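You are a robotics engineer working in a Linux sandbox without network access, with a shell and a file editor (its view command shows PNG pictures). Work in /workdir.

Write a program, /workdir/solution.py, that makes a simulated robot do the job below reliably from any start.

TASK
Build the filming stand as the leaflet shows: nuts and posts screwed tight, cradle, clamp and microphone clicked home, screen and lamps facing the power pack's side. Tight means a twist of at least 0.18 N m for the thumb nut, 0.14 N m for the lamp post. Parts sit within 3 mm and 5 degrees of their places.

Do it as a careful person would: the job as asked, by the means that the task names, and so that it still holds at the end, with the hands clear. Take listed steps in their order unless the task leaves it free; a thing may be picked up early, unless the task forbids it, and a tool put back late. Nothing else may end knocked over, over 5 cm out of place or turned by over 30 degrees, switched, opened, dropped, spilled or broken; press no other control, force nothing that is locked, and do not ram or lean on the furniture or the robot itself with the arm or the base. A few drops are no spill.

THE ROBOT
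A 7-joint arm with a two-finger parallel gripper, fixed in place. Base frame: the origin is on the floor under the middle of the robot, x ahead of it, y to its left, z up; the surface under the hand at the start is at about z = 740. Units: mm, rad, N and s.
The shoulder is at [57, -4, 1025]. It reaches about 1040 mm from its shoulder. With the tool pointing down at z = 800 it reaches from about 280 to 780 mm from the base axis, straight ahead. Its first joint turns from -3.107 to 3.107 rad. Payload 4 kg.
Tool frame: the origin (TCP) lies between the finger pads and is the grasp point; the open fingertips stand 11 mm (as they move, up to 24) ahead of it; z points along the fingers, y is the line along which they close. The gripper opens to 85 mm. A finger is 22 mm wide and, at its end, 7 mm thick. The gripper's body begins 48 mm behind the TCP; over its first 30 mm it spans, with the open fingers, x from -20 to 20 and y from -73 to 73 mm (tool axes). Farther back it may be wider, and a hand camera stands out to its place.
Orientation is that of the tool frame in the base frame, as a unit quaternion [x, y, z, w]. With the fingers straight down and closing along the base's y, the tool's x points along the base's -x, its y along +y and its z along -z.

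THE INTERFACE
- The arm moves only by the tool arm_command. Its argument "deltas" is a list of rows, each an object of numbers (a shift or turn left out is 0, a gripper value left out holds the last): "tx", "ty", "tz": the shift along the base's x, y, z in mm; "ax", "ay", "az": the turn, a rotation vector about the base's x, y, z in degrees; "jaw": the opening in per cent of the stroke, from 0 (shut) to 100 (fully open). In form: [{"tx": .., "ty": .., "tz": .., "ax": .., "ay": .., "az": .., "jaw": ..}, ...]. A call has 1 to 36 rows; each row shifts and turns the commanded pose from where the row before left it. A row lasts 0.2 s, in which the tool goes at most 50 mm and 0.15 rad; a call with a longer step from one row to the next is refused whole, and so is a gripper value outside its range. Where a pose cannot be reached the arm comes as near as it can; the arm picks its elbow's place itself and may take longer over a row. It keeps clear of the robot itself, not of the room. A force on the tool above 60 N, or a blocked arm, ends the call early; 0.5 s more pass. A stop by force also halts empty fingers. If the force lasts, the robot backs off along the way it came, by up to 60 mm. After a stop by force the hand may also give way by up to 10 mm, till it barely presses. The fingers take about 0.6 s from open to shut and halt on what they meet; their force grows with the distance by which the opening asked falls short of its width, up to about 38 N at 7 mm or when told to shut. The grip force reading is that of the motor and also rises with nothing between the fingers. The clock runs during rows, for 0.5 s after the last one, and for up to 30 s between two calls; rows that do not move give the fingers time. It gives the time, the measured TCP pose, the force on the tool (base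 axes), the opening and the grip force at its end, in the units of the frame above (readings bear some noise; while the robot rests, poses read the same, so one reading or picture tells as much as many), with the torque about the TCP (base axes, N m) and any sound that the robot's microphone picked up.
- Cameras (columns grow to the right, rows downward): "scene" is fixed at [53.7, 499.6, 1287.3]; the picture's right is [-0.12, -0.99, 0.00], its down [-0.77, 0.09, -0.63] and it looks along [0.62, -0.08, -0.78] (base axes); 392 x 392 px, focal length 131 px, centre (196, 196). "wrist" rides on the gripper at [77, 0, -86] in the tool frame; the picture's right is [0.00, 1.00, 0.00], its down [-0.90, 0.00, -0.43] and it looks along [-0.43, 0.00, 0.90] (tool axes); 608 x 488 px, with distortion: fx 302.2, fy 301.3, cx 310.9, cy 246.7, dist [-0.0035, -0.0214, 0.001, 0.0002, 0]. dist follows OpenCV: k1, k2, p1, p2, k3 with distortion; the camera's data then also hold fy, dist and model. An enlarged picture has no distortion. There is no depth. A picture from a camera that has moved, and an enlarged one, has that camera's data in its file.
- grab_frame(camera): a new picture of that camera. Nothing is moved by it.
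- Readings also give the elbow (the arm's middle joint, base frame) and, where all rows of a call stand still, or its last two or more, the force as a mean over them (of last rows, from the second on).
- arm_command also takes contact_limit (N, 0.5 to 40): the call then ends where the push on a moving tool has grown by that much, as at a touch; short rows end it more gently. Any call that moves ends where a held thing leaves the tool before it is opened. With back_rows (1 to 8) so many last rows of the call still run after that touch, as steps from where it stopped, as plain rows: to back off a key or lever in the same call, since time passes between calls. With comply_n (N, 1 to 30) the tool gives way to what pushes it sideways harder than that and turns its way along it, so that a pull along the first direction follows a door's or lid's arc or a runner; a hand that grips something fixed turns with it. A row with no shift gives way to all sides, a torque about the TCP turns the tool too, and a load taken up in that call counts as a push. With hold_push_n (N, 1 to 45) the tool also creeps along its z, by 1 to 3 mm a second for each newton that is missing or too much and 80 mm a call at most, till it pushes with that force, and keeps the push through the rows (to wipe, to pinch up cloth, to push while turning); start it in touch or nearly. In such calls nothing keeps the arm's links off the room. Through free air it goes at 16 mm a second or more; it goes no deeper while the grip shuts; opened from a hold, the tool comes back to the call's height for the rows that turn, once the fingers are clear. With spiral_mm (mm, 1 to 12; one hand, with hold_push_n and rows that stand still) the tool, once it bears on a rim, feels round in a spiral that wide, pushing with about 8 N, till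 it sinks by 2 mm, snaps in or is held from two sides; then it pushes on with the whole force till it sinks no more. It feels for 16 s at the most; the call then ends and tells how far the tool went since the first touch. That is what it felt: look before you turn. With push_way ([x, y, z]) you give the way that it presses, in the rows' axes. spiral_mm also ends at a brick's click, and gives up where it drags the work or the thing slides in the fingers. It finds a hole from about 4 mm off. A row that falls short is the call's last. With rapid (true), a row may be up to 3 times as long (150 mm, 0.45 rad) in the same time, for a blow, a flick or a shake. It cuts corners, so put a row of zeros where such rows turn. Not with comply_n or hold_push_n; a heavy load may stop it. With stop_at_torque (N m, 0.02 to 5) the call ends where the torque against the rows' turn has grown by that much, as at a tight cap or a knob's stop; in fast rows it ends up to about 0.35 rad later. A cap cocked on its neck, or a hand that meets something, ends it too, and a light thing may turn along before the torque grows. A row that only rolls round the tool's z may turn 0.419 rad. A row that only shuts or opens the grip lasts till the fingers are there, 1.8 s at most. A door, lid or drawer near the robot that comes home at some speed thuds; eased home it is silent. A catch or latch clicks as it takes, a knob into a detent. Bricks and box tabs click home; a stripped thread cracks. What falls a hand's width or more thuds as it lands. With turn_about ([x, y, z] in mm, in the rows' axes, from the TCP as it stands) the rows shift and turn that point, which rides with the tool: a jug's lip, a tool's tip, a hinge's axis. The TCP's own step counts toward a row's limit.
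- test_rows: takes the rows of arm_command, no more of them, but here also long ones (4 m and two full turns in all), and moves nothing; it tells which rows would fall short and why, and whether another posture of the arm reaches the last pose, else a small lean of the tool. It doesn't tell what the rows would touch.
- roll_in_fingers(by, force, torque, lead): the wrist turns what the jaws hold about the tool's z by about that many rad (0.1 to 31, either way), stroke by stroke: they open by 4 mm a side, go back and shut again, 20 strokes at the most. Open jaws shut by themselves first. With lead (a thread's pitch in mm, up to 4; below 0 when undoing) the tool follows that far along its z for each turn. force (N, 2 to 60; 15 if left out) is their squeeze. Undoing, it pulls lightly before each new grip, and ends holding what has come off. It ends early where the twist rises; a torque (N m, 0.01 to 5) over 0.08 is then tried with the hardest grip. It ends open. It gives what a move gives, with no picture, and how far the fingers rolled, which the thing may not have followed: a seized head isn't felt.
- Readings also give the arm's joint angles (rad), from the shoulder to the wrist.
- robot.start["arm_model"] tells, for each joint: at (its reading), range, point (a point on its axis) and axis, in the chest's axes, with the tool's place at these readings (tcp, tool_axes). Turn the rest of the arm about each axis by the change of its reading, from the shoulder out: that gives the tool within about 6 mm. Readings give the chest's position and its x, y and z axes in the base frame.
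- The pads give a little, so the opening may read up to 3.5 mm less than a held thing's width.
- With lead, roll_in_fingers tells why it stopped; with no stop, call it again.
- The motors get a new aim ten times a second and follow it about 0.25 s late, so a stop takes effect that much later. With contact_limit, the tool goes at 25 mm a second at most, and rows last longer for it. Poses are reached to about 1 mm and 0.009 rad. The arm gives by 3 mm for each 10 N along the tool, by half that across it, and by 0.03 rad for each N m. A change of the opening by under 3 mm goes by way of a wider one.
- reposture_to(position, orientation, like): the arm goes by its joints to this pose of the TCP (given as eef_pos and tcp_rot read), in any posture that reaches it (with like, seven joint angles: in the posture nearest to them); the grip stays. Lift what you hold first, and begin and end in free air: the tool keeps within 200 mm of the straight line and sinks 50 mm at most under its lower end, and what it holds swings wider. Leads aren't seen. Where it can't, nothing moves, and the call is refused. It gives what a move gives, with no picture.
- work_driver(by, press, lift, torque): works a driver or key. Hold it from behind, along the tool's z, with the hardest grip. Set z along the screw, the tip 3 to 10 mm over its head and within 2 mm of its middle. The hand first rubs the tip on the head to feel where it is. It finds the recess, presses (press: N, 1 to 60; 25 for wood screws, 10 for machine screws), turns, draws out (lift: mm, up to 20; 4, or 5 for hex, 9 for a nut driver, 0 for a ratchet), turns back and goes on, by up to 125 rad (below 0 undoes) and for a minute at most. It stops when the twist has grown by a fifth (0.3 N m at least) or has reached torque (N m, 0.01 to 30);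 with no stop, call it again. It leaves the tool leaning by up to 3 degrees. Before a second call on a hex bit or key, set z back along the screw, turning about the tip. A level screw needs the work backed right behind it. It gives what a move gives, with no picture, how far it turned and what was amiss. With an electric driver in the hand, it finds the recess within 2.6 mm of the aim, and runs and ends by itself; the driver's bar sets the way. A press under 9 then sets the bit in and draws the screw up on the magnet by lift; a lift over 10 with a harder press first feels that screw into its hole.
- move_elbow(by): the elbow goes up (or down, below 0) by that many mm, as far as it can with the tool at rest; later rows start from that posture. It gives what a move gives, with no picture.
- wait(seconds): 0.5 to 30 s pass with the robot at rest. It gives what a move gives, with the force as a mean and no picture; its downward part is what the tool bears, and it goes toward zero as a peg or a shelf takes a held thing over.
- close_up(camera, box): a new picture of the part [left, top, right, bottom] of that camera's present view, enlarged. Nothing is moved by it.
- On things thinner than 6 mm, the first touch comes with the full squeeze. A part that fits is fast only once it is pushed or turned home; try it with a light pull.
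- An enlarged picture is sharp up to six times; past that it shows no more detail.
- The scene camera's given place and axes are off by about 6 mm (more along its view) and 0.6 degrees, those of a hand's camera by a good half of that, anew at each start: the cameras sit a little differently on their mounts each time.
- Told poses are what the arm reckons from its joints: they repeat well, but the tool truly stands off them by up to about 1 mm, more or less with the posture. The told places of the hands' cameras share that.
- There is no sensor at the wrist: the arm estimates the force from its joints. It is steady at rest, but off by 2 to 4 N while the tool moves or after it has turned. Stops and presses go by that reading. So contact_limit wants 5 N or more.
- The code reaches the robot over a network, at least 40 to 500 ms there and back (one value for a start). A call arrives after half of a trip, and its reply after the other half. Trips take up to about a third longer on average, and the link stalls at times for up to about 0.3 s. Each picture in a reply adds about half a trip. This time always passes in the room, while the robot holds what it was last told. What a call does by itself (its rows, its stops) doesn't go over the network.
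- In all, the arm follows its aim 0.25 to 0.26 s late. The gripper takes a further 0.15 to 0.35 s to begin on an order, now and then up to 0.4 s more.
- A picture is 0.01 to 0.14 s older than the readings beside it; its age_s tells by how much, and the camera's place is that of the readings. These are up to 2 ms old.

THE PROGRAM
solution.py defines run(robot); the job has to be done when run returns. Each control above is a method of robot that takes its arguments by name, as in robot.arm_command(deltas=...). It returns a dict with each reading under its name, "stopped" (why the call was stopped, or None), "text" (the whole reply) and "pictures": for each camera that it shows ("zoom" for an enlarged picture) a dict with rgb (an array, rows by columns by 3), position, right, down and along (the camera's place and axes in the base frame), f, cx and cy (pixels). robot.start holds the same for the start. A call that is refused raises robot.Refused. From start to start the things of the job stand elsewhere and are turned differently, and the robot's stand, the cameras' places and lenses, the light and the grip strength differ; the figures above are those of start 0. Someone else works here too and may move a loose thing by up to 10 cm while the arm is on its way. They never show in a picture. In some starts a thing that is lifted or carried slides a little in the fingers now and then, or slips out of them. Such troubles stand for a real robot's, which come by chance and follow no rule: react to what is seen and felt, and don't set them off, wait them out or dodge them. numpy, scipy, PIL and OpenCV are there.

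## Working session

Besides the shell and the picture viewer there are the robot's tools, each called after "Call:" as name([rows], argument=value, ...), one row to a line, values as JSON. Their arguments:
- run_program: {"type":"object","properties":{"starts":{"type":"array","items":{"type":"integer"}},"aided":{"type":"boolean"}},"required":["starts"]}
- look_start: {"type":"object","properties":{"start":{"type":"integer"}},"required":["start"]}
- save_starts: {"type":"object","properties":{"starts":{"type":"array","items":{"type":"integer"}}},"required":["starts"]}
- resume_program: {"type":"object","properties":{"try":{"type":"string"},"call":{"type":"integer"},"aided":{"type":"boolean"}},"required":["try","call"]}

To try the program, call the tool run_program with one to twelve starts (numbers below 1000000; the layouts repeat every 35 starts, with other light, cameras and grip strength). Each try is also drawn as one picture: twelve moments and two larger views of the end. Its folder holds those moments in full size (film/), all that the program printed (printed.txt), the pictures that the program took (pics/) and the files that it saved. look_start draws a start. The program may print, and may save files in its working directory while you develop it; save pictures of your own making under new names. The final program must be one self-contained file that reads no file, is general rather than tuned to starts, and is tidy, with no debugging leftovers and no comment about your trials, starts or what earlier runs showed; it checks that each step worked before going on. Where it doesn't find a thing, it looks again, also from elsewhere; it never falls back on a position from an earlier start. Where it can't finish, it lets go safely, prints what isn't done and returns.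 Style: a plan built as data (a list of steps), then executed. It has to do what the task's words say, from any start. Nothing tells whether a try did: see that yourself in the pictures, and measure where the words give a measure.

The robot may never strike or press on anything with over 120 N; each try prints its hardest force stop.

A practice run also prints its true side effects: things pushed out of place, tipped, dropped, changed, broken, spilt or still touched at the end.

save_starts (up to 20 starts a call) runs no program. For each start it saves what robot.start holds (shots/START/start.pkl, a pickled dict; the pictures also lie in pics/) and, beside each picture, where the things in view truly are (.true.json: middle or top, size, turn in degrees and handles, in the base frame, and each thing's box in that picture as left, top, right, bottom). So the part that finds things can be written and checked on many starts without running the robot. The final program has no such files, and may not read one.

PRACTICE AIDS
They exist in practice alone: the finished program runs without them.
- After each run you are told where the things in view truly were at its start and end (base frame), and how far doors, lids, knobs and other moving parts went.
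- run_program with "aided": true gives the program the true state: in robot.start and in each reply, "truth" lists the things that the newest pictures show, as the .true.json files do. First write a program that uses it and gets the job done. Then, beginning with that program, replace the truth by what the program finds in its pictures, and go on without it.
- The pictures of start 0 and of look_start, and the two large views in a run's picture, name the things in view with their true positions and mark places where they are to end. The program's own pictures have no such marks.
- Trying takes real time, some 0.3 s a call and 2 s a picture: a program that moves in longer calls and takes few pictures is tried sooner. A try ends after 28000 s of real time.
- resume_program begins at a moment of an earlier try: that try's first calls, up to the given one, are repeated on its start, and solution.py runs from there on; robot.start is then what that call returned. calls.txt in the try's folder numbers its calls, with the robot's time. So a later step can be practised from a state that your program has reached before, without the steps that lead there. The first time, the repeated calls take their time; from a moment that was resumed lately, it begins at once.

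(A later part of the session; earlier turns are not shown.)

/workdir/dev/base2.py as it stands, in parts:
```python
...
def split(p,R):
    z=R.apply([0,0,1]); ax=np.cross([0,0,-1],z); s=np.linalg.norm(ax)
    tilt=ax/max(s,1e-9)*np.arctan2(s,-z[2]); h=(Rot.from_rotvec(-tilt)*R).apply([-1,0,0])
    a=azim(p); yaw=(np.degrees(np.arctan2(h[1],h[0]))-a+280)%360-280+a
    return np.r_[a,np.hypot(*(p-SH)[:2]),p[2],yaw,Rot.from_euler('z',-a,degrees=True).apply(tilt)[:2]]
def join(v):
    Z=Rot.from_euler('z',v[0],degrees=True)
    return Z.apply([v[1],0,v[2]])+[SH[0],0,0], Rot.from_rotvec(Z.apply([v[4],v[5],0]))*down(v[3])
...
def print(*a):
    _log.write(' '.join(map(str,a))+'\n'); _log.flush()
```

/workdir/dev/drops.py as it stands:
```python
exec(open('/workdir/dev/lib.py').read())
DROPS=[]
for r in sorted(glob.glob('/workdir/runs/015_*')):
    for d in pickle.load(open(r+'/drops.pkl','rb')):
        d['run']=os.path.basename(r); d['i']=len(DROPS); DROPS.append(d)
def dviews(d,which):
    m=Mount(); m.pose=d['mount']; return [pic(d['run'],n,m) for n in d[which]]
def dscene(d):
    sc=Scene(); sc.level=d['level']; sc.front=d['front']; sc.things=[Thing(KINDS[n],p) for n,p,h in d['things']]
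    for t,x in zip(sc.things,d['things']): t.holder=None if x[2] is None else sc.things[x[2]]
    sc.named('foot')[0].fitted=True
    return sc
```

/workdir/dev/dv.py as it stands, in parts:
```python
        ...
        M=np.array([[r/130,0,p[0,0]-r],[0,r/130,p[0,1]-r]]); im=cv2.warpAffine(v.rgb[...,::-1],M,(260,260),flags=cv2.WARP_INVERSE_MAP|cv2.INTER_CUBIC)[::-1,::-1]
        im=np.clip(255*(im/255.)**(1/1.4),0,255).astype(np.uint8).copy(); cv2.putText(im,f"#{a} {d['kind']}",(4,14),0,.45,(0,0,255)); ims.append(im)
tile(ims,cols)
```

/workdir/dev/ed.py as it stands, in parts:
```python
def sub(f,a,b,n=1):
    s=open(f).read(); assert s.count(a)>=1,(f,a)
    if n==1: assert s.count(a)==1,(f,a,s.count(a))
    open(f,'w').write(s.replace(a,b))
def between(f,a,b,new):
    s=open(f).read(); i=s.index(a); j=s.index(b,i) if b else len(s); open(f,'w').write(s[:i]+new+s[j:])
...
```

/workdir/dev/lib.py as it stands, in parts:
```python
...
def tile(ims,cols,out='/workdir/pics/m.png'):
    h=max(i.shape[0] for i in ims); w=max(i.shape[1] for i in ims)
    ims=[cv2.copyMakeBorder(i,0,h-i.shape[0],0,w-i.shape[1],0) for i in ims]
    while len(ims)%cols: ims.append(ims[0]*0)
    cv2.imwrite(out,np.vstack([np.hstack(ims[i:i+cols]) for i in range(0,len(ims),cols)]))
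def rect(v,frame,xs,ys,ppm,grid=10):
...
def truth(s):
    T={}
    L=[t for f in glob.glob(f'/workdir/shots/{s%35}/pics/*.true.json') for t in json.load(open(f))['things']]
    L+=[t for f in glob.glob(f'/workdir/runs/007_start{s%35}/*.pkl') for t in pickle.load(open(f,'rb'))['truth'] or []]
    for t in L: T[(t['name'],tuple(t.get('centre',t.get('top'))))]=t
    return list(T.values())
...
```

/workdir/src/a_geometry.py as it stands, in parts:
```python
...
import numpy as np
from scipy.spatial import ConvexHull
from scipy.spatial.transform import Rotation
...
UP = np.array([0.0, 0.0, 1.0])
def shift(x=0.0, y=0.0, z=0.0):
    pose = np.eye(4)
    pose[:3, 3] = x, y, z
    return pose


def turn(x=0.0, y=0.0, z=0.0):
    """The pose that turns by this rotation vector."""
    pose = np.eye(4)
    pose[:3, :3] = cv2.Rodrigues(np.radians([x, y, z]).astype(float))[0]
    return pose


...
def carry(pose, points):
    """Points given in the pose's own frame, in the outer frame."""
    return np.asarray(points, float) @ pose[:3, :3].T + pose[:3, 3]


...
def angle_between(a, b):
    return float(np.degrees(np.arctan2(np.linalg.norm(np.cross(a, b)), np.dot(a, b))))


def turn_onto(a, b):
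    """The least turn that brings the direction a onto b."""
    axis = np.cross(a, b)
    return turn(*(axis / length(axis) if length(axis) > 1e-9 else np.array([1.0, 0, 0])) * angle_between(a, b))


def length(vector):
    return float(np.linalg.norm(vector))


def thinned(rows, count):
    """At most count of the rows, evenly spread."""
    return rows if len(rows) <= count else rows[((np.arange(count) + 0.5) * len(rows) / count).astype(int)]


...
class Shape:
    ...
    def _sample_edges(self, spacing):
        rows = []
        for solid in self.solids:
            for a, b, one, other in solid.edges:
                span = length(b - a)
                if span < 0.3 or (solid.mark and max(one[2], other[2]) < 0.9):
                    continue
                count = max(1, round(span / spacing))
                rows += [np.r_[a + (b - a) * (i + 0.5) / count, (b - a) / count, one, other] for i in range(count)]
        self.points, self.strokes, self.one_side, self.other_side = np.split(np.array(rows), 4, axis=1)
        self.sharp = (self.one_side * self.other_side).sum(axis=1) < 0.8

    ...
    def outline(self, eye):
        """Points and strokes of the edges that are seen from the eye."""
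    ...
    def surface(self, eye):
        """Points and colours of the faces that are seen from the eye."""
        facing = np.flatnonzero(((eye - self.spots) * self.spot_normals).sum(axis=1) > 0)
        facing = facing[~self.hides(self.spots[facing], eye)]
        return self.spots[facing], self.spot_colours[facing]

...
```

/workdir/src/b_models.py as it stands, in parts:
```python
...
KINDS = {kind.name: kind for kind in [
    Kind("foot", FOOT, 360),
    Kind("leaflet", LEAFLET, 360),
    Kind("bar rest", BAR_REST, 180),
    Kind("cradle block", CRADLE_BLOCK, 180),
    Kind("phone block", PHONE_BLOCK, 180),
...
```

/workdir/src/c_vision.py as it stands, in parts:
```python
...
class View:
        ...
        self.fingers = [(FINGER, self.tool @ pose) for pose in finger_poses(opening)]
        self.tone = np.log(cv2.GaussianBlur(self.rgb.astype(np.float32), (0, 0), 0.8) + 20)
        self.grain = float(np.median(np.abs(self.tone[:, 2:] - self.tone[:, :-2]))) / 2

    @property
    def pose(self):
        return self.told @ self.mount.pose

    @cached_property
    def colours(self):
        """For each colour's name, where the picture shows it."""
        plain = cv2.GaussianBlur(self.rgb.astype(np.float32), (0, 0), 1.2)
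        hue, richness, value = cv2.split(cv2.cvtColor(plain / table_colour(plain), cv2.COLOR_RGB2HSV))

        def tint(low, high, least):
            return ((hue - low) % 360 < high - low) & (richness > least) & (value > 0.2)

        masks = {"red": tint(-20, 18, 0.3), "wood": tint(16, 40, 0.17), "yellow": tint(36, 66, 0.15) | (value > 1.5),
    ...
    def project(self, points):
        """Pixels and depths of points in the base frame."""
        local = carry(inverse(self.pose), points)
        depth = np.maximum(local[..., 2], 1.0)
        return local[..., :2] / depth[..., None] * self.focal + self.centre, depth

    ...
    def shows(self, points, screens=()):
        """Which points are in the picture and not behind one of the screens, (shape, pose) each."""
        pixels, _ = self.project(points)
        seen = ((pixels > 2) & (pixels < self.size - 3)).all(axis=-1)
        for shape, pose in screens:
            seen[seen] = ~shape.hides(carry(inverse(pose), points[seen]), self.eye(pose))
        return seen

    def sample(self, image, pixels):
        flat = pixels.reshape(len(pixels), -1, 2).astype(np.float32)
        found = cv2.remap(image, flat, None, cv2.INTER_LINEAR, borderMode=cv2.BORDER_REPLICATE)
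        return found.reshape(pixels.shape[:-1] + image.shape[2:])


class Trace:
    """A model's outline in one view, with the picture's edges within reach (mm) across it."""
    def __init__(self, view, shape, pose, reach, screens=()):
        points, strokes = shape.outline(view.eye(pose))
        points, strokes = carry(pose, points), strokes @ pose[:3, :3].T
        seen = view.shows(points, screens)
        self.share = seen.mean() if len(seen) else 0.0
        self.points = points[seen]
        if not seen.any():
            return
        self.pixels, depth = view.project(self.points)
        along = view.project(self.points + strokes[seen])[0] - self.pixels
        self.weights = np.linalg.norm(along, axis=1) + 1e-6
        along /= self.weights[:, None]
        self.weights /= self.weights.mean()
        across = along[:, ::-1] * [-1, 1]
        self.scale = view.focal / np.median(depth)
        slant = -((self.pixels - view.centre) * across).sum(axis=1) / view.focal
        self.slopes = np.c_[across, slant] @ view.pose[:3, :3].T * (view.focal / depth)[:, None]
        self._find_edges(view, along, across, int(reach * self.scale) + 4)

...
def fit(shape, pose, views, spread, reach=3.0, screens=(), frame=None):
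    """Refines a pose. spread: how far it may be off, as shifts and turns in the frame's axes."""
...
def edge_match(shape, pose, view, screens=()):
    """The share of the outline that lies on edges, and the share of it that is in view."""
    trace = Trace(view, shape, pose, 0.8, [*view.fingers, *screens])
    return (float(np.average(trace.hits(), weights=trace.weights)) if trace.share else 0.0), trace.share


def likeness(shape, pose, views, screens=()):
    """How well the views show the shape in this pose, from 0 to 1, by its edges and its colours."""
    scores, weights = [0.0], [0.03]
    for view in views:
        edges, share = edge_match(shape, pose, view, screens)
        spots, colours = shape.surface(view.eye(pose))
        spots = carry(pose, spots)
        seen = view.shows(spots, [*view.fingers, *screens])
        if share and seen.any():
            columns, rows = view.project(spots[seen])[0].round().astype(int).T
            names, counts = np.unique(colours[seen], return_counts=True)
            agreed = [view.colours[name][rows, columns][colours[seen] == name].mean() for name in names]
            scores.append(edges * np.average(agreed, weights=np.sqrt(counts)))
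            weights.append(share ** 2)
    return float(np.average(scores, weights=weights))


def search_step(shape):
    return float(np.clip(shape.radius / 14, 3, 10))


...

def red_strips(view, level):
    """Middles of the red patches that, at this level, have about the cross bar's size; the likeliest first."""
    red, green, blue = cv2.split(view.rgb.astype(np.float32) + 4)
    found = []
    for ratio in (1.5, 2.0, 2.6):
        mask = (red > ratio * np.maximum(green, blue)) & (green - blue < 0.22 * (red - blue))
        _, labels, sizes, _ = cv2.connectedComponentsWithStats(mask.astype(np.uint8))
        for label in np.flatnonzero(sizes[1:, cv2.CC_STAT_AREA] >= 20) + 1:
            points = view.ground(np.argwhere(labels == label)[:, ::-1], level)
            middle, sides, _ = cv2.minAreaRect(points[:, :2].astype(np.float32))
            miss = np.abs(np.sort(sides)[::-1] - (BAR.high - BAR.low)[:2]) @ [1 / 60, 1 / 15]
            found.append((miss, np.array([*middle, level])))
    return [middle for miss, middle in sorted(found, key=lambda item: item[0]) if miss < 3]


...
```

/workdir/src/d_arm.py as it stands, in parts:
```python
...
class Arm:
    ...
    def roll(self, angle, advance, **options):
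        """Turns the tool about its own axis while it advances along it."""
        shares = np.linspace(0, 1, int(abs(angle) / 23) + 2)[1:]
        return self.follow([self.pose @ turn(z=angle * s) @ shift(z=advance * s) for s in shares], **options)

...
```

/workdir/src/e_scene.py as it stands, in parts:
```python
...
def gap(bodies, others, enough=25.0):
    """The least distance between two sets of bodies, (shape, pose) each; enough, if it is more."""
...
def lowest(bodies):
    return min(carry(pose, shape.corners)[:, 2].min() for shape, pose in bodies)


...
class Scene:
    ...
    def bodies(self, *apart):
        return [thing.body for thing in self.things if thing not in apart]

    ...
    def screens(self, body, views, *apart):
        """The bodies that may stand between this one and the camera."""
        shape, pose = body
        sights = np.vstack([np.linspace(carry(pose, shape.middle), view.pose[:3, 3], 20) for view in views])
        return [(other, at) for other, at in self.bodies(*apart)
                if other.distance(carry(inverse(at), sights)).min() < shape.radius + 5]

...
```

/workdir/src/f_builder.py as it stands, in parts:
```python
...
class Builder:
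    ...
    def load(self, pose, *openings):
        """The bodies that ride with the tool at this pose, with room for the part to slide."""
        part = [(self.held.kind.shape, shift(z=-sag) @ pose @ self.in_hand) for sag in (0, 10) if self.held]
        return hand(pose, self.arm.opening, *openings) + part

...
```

View /workdir/pics/m.png

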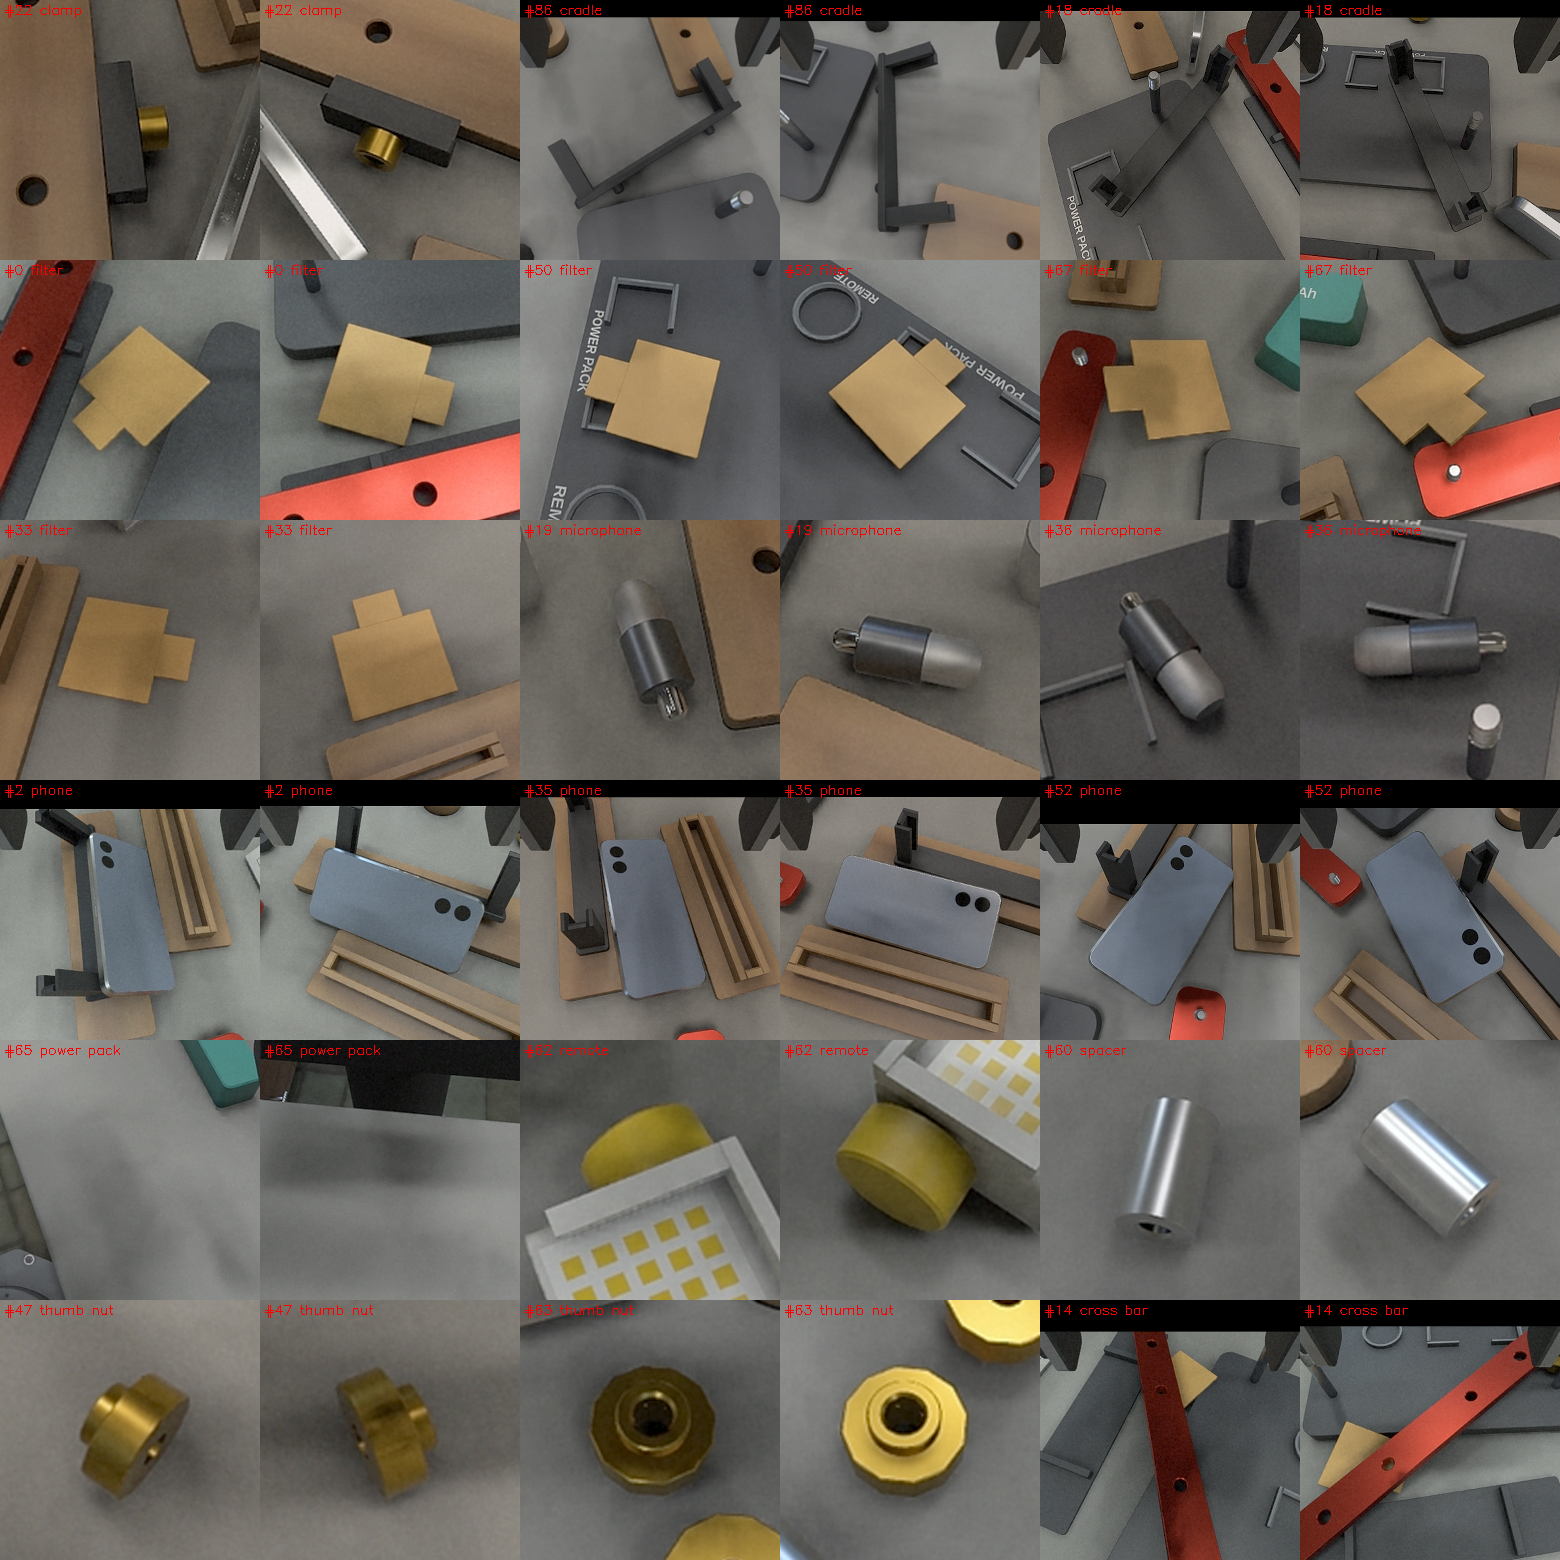

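```bash
cd /workdir && cp -r src dev/src_015 && cat dev/ed.py && cat > /tmp/e.py <<'EOF'
exec(open('/workdir/dev/ed.py').read())
sub(A,"if span < 0.3 or (solid.mark and max(one[2], other[2]) < 0.9):","if span < 0.3:")
sub(C,'''def red_strips(view, level):''','''class Sieve:
    """A part's looks from all sides, as masks on a coarse grid: it finds the part at any slant."""
    TILE = 14

    def __init__(self, kind, views, middle, known):
        self.kind, self.shape, self.views = kind, kind.shape, views
        self.step = float(np.clip(self.shape.radius / 12, 1.7, 8))
        self.half = int(1.2 * self.shape.radius / self.step) + 1
        self.names = np.unique(self.shape.spot_colours)
        self.fresh = {view: unexplained(view, known) for view in views}
        self.layers = {view: self._layers(view, middle) for view in views}
        self._make_masks(max(np.mean([length(view.pose[:3, 3] - middle) for view in views]), 2 * self.shape.radius))

    def _layers(self, view, middle):
        """Widened pictures of the fresh edges in each direction, and of the part's colours."""
        size = int(0.7 * self.step * view.focal / length(view.pose[:3, 3] - middle)) * 2 + 1
        brush = cv2.getStructuringElement(cv2.MORPH_ELLIPSE, (size, size))
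        edges = np.array([cv2.blur(cv2.dilate(ridge * self.fresh[view], brush), (size, size)) for ridge in view.ridges]) / 255
        return np.array([*(edges - 0.5 * np.roll(edges, 4, axis=0) - 0.2),
                         *[cv2.dilate(view.colours[name], brush) for name in self.names]], np.float32)

    def _make_masks(self, distance):
        shape, size = self.shape, 2 * self.half + 1
        spins = np.linspace(0, 2 * np.pi, 3 * self.half, endpoint=False)[:, None]
        self.slants, edges, colours = [], [], []

        def flat(points):
            x, y, z = carry(facing, points).T
            return (x + 1j * y) * distance / (distance + z) / self.step

        def masks(points, layers, weights):
            cells = (points * np.exp(1j * spins)).round() + self.half * (1 + 1j)
            weights, rows, columns = np.broadcast_arrays(weights, np.arange(len(spins))[:, None],
                                                         ((layers * size + cells.imag) * size + cells.real).astype(int))
            return sparse.csr_matrix((weights.ravel(), (rows.ravel(), columns.ravel())),
                                     (len(spins), (8 + len(self.names)) * size ** 2), np.float32)

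        for side in sides_of(self.kind.period):
            facing, eye = turn_onto(side, -UP) @ shift(*-shape.middle), shape.middle + distance * side
            points, strokes = shape.outline(eye)
            along = flat(points + strokes) - flat(points)
            some = thinned(along, 70)
            edges.append(masks(flat(thinned(points, 70)), np.round((np.angle(some) + spins) * 8 / np.pi) % 8,
                               np.abs(some) / np.abs(some).sum() * np.sqrt(np.abs(along).sum())))
            spots, names = (thinned(rows, 20) for rows in shape.surface(eye))
            colours.append(masks(flat(spots), 8 + np.searchsorted(self.names, names), 1 / max(len(spots), 1)))
            self.slants += [turn(z=spin) @ facing for spin in np.degrees(spins[:, 0])]
        self.edges, self.colours, self.slants = sparse.vstack(edges), sparse.vstack(colours), np.array(self.slants)

    def glimpses(self, view, middle, radius):
        """Scores and rough poses, of unsure distance, in which this view may show the part."""
        ticks = np.arange(-radius, radius + 1, self.TILE * self.step)
        cells = (np.arange(2 * self.half + self.TILE) - self.half - (self.TILE - 1) / 2) * self.step
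        grid = np.stack(np.meshgrid(cells, cells, [0.0]), axis=-1)[:, :, 0]
        found = []
        for aside in np.stack(np.meshgrid(ticks - ticks.mean(), ticks - ticks.mean(), [0.0]), axis=-1).reshape(-1, 3):
            pose, place = view.pose, middle + aside
            frame = shift(*place) @ turn_onto(pose[:3, 2], place - pose[:3, 3]) @ shift(*-pose[:3, 3]) @ pose
            inside = view.shows(carry(frame, grid))
            if length(aside) > 1.15 * radius or not inside[self.half:-self.half, self.half:-self.half].any():
                continue
            pixels = view.project(carry(frame, grid))[0]
            patch = np.array([view.sample(layer, pixels) * inside for layer in self.layers[view]])
            if (patch[:8].max(axis=0) > 0.2).sum() < 3 * self.half or patch[8:].max() < 1:
                continue
            windows = sliding_window_view(patch, (self.TILE, self.TILE), axis=(1, 2)).reshape(-1, self.TILE ** 2)
            scores = (self.edges @ windows) * (self.colours @ windows)
            best = scores.max(axis=1)
            for _ in range(8):
                i = best.argmax()
                row, column = divmod(scores[i].argmax(), self.TILE)
                found.append((best[i], frame @ shift(*grid[self.half + row, self.half + column]) @ self.slants[i]))
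                best[self.kind.alike(self.slants, self.slants[i], 28)] = -np.inf
        return sorted(found, key=lambda item: -item[0])

    def ranged(self, pose, view, level):
        """The pose shifted along this view's line of sight to where the other views show the part best, with a score."""
        shape, sight = self.shape, view.pose[:3, 3] - carry(pose, self.shape.middle)
        rises = np.arange(-6, 64, min(self.step, 4)) + level - carry(pose, shape.corners)[:, 2].min()
        moves, scores = np.outer(rises, sight / sight[2]), -0.001 * (rises - rises[0])
        for other in set(self.views) - {view}:
            points, strokes = shape.outline(other.eye(pose))
            along = (other.project(carry(pose, points + strokes))[0] - other.project(carry(pose, points))[0]) @ [1, 1j]
            points = carry(pose, points) + moves[:, None]
            columns, rows = np.moveaxis(np.clip(other.project(points)[0].round().astype(int), 0, other.size - 1), -1, 0)
            edges = self.layers[other][np.round(np.angle(along) * 8 / np.pi).astype(int) % 8, rows, columns]
            scores += np.average(edges * other.shows(points), axis=1, weights=np.abs(along))
        return scores.max(), shift(*moves[scores.argmax()]) @ pose

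    def evidence(self, pose, screens):
        """How much fresh edge the part in this pose accounts for, where its colours agree."""
        total = 0.0
        for view in self.views:
            trace = Trace(view, self.shape, pose, 0.8, [*view.fingers, *screens])
            if trace.share:
                hits = trace.hits() * view.sample(self.fresh[view], trace.pixels)
                total += trace.extent * np.average(hits - 0.25, weights=trace.weights) * colour_match(self.shape, pose, view, screens)
        return total / len(self.views) / (2 * np.pi * self.shape.radius)


def sides_of(period, spacing=15):
    """Directions, evenly spread, from which a thing with this period looks different."""
    return [(turn(z=around) @ turn(y=down))[:3, 2] for down in np.arange(spacing / 2, 180, spacing)
            for around in np.linspace(0, period, max(1, int(period * np.sin(np.radians(down)) / spacing)), endpoint=False)]


def unexplained(view, bodies):
    """For each pixel, how far an edge there is news, given that the view shows these bodies."""
    fresh = np.ones(view.rgb.shape[:2], np.float32)
    for shape, pose in bodies:
        points, strokes = shape.outline(view.eye(pose))
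        seen = view.shows(carry(pose, points))
        ends, depths = view.project(carry(pose, points[seen, None] + strokes[seen, None] * [[-0.5], [0.5]]))
        if seen.any():
            cv2.polylines(fresh, ends.round().astype(np.int32), False, 0.3, int(2 + 1.5 * view.focal / depths.mean()))
    return fresh


def red_strips(view, level):''')
between(C,"def likeness(","def search_step",'''def colour_match(shape, pose, view, screens=()):
    """The share of the shape's faces that has the right colour in the view."""
    spots, colours = shape.surface(view.eye(pose))
    seen = view.shows(carry(pose, spots), [*view.fingers, *screens])
    columns, rows = view.project(carry(pose, spots[seen]))[0].round().astype(int).T
    names, counts = np.unique(colours[seen], return_counts=True)
    agreed = [view.colours[name][rows, columns][colours[seen] == name].mean() for name in names]
    return float(np.average(agreed, weights=np.sqrt(counts))) if agreed else 0.0


def likeness(shape, pose, views, screens=()):
    """How well the views show the shape in this pose, from 0 to 1, by its edges and its colours."""
    scores, weights = [0.0], [0.03]
    for view in views:
        edges, share = edge_match(shape, pose, view, screens)
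        scores.append(edges * colour_match(shape, pose, view, screens))
        weights.append(share ** 2)
    return float(np.average(scores, weights=weights))


''')
sub(C,'''        self.weights /= self.weights.mean()
        across = along[:, ::-1] * [-1, 1]
        self.scale = view.focal / np.median(depth)
''','''        across = along[:, ::-1] * [-1, 1]
        self.scale = view.focal / np.median(depth)
        self.extent = self.weights.sum() / self.scale
        self.weights /= self.weights.mean()
''')
sub(A,"from scipy.spatial import ConvexHull","from numpy.lib.stride_tricks import sliding_window_view\nfrom scipy import sparse\nfrom scipy.spatial import ConvexHull")
sub(B,'''    @cached_property
    def stances(self):''','''    def alike(self, poses, pose, angle):
        """Whether it is turned the same in the poses as in that one, within the angle."""
        along_x, _, along_z = np.moveaxis((poses[..., :3, :3] * pose[:3, :3]).sum(axis=-2), -1, 0)
        along_x = {360: along_x, 180: np.abs(along_x)}.get(self.period, 1)
        return np.minimum(along_x, along_z) > np.cos(np.radians(angle))

    @cached_property
    def stances(self):''')
EOF
python3 /tmp/e.py; grep -n "def search_step" -B4 -A3 src/c_vision.py
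cat > dev/t25.py <<'EOF'
"""search test on drops: t25.py wide|close idx..."""
exec(open('/workdir/dev/drops.py').read())
TN = {'remote':'shutter remote','spacer':'spacer tube','cradle':'phone cradle','lamp':'video lamp','phone':'filming phone','filter':'warm filter','clamp':'top clamp','windscreen':'foam windscreen'}
def truths(d,which):
    f=open(f"/workdir/runs/{d['run']}/truth.pkl",'rb'); T=[]
    while True:
        try: n,t=pickle.load(f)
        except EOFError: break
        if n in d[which]: T+=[x for x in t if x['name']==TN.get(d['kind'],d['kind'])]
    return T
def search(sc,kind,views,middle,radius):
    t0=time.time(); s=Sieve(kind,views,middle,sc.bodies()); t1=time.time(); H=[]
    for v in views:
        G=s.glimpses(v,middle,radius)[:40]
        for g,p in G:
            r,p=s.ranged(p,v,sc.level); H.append((r+g/10,p))
    t2=time.time(); H.sort(key=lambda h:-h[0]); out=[]; tried=[]
    for r,p in H:
        if len(tried)>=24: break
        if any(length(carry(p,kind.shape.middle)-carry(q,kind.shape.middle))<2*s.step and kind.alike(q,p,12) for q in tried): continue
        tried.append(p)
        spread=(4,4,4,9,9,9 if kind.period else 0)
        p=fit(kind.shape,p,views,spread,1.6*s.step+1,frame=p@shift(*kind.shape.middle))
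        scr=sc.screens((kind.shape,p),views)
        p=fit(kind.shape,p,views,spread,2,scr,frame=p@shift(*kind.shape.middle))
        sunk=max(0,-gap([(kind.shape,p)],sc.bodies(),0),sc.level-lowest([(kind.shape,p)]))
        out.append((s.evidence(p,scr),likeness(kind.shape,p,views,scr),sunk,r,p))
    out.sort(key=lambda o:-o[0]+max(0,o[2]-2)/20)
    return out,(round(t1-t0),round(t2-t1),round(time.time()-t2))
def one(a):
    which,i=a; d=DROPS[i]
    if not d[which]: return f'#{i} no views',None
    sc=dscene(d); kind=KINDS[d['kind']]; views=dviews(d,which); T=truths(d,which)
    mid=d['place']+15*UP if which=='wide' else np.array(d['truth']['centre'])+[4,-3,2]
    out,tm=search(sc,kind,views,mid,220 if which=='wide' else 25)
    def err(p):
        c=carry(p,kind.shape.middle); t=min(T,key=lambda t:length(t['centre']-c),default=None)
        return (999,0) if t is None else (round(length(t['centre']-c),1),round(angle_between(p[:3,2],UP)-t['tilt']))
    if not out: return f"#{i} {d['kind']} NOTHING {tm} {len(T)}",None
    e=err(out[0][4]); ok=e[0]<4 and (abs(e[1])<6 or d['kind']=='spacer'); p0=out[0][4]
    riv=[o for o in out if not(length(o[4][:3,3]-p0[:3,3])<5 and kind.alike(o[4],p0,15))][:1]
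    return f"#{i} {d['kind'][:6]} {'ok' if ok else 'NEAR' if e[0]<15 else 'BAD'} "+' | '.join(f'{o[0]:.2f} {o[1]:.2f} s{o[2]:.0f} {err(o[4])}' for o in out[:1]+riv)+f' {tm}',out
if __name__=='__main__':
    from multiprocessing import Pool
    which=sys.argv[1]; I=[int(a) for a in sys.argv[2:] if a.isdigit()]+[d['i'] for d in DROPS if d['kind'] in sys.argv[2:] or len(sys.argv)==2]
    R=pickle.load(open('/tmp/found.pkl','rb')) if os.path.exists('/tmp/found.pkl') else {}
    with Pool(2) as P:
        for i,(line,out) in zip(I,P.imap(one,[(which,i) for i in I])): print(line,flush=True); R[which,i]=out
    pickle.dump(R,open('/tmp/found.pkl','wb'))
EOF
export OMP_NUM_THREADS=1 OPENBLAS_NUM_THREADS=1; time python3 dev/t25.py close 0 2 4 14 19 22 25 28 37 47 60 63 74 86
```

```text
def sub(f,a,b,n=1):
    s=open(f).read(); assert s.count(a)>=1,(f,a)
    if n==1: assert s.count(a)==1,(f,a,s.count(a))
    open(f,'w').write(s.replace(a,b))
def between(f,a,b,new):
    s=open(f).read(); i=s.index(a); j=s.index(b,i) if b else len(s); open(f,'w').write(s[:i]+new+s[j:])
A,B,C,D,E,F,G=[f'/workdir/src/{n}.py' for n in ('a_geometry','b_models','c_vision','d_arm','e_scene','f_builder','g_plan')]
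221-        weights.append(share ** 2)
222-    return float(np.average(scores, weights=weights))
223-
224-
225:def search_step(shape):
226-    return float(np.clip(shape.radius / 14, 3, 10))
227-
228-
#0 filter NOTHING (1, 0, 0) 6
#2 phone ok 0.42 0.73 s4 (1.7, -2) | 0.30 0.60 s4 (2.3, 72) (1, 0, 7)
#4 lamp NOTHING (1, 0, 0) 6
#14 cross  ok 0.42 0.72 s0 (2.2, 1) | 0.34 0.71 s2 (21.9, 159) (1, 0, 10)
#19 microp ok 0.52 0.71 s0 (1.2, 0) | 0.24 0.46 s0 (9.9, -4) (1, 0, 4)
#22 clamp ok 0.42 0.53 s1 (2.2, -1) | 0.16 0.21 s0 (49.7, -1) (1, 1, 7)
#25 windsc ok 0.51 0.72 s0 (1.2, 0) | 0.24 0.44 s2 (4.5, -43) (1, 1, 5)
#28 remote ok 0.89 0.89 s1 (1.1, -1) | 0.56 0.49 s1 (1.0, -179) (1, 1, 3)
#37 lamp NOTHING (1, 0, 0) 6
#47 thumb  ok 0.48 0.53 s2 (1.4, 0) | 0.37 0.47 s1 (2.9, -7) (0, 1, 3)
#60 spacer ok 0.38 0.59 s1 (1.0, -1) | 0.10 0.33 s0 (9.3, 10) (1, 1, 3)
#63 thumb  ok 1.01 0.71 s0 (1.1, 0) | 0.82 0.76 s5 (5.1, -179) (0, 0, 3)
#74 lamp p ok 0.35 0.76 s1 (2.6, 1) | 0.28 0.67 s1 (10.9, -16) (1, 0, 4)
#86 cradle ok 1.03 0.68 s0 (1.3, 0) | 0.25 0.36 s6 (8.5, 39) (1, 0, 12)
real	0m48.248s
user	1m20.303s
sys	0m0.747s
```

```bash
cd /workdir && cat > /tmp/e.py <<'EOF'
exec(open('/workdir/dev/ed.py').read())
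sub(C,"length(aside) > 1.15 * radius or","length(aside) > radius + self.TILE * self.step / 2 or")
EOF
python3 /tmp/e.py; export OMP_NUM_THREADS=1 OPENBLAS_NUM_THREADS=1; time python3 dev/t25.py close 0 4 37 54 88 75 76 13
cat > dev/dv2.py <<'EOF'
"""dv2.py COLS SIZE wide|close which idx[:rank]... : found pose over the drop's pictures"""
exec(open('/workdir/dev/drops.py').read())
cols=int(sys.argv[1]); S=int(sys.argv[2]); ims=[]; R=pickle.load(open('/tmp/found.pkl','rb'))
for a in sys.argv[5:]:
    i,k=(list(map(int,a.split(':')))+[0])[:2]; d=DROPS[i]; sh=KINDS[d['kind']].shape; pose=R[sys.argv[3],i][k][-1]
    for j in map(int,sys.argv[4]):
        v=dviews(d,sys.argv[3])[j]; p,dep=v.project(carry(pose,[sh.middle])); r=min(1.2*sh.radius+5,170)*v.focal/dep[0]
        M=np.array([[2*r/S,0,p[0,0]-r],[0,2*r/S,p[0,1]-r]]); im=cv2.warpAffine(v.rgb[...,::-1],M,(S,S),flags=cv2.WARP_INVERSE_MAP|cv2.INTER_CUBIC)
        im=np.clip(255*(im/255.)**(1/1.4),0,255).astype(np.uint8).copy(); t=Trace(v,sh,pose,1,v.fingers)
        if t.share:
            for q,h in zip(t.pixels,t.hits()): cv2.circle(im,tuple(np.round((q-p[0]+r)*S/2/r*16).astype(int)),16,(0,255,0) if h>.5 else (0,0,255),-1,cv2.LINE_AA,4)
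        im=im[::-1,::-1].copy(); cv2.putText(im,f"#{a} {d['kind']}",(4,14),0,.45,(0,0,255)); ims.append(im)
tile(ims,cols)
EOF
python3 dev/dv2.py 4 380 close 12 4 54 88 63 47 76
```

```text
#0 filter ok 0.66 0.77 s0 (1.9, 0) | 0.38 0.54 s0 (14.9, -12) (1, 1, 6)
#4 lamp ok 0.91 0.52 s0 (1.6, 0) | 0.59 0.47 s2 (2.4, 10) (1, 1, 8)
#37 lamp NEAR 0.85 0.56 s1 (3.4, 36) | 0.66 0.43 s0 (1.2, 1) (1, 1, 10)
#54 lamp ok 0.86 0.52 s0 (1.5, 0) | 0.70 0.46 s0 (1.5, 0) (1, 1, 12)
#88 lamp ok 0.85 0.53 s4 (1.7, 0) | 0.65 0.45 s4 (1.7, 0) (2, 2, 10)
#75 lamp p ok 0.54 0.82 s0 (2.5, 0) | 0.45 0.73 s0 (11.8, 0) (1, 0, 4)
#76 windsc ok 0.55 0.72 s0 (2.3, 1) | 0.42 0.56 s0 (6.4, -86) (1, 1, 4)
#13 power  ok 0.64 0.82 s0 (1.3, 1) | 0.63 0.81 s0 (1.3, 179) (1, 1, 4)
real	0m40.664s
user	1m15.039s
sys	0m0.605s
```

View /workdir/pics/m.png

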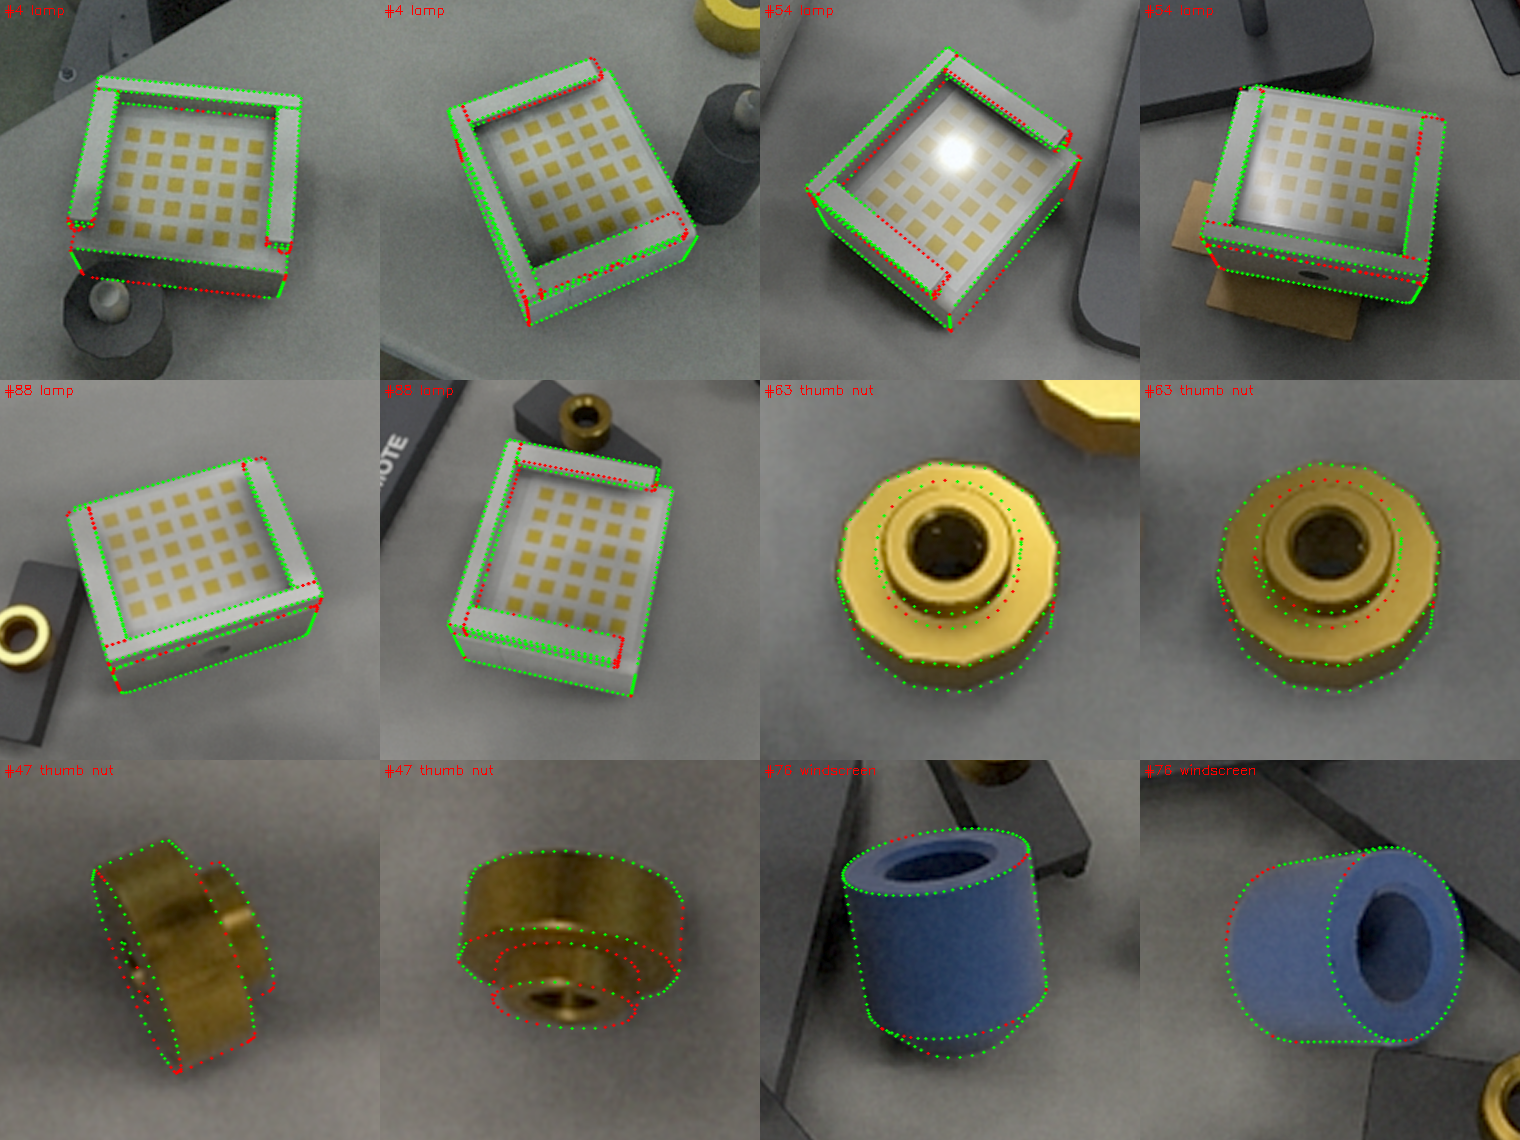

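```bash
cd /workdir && cat > /tmp/a.py <<'EOF'
exec(open('/workdir/dev/drops.py').read())
R=pickle.load(open('/tmp/found.pkl','rb')); ims=[]
def r(i,j,fr,xs,ys,ppm,g=5): ims.append(rect(dviews(DROPS[i],'close')[j],R['close',i][0][-1]@fr,xs,ys,ppm,g))
r(4,1,shift(0,-13,0)@turn(x=90),(-30,30),(-6,54),6.3,10)
r(88,1,shift(0,-13,0)@turn(x=90),(-30,30),(-6,54),6.3,10)
r(88,1,shift(0,-19.6,0)@turn(x=90),(-30,30),(-6,54),6.3,10)
r(54,2,shift(),(-30,30),(-30,30),6.3,10)
r(63,1,shift(),(-15,15),(-15,15),12.6)
r(76,2,shift(),(-15,15),(-15,15),12.6)
r(75,1,shift(),(-15,15),(-15,15),12.6)
r(13,1,shift(z=23.9),(-45,45),(-45,45),4.2,10)
tile(ims,4,'/workdir/pics/m2.png')
EOF
python3 /tmp/a.py; python3 dev/dv2.py 4 378 close 01 37:0 37:1; python3 -c "
import cv2,numpy as np
a=cv2.imread('/workdir/pics/m2.png');b=cv2.imread('/workdir/pics/m.png');w=min(a.shape[1],b.shape[1]);cv2.imwrite('/workdir/pics/m.png',np.vstack([a[:,:w],b[:,:w]]))"
```

```text
(no output)
```

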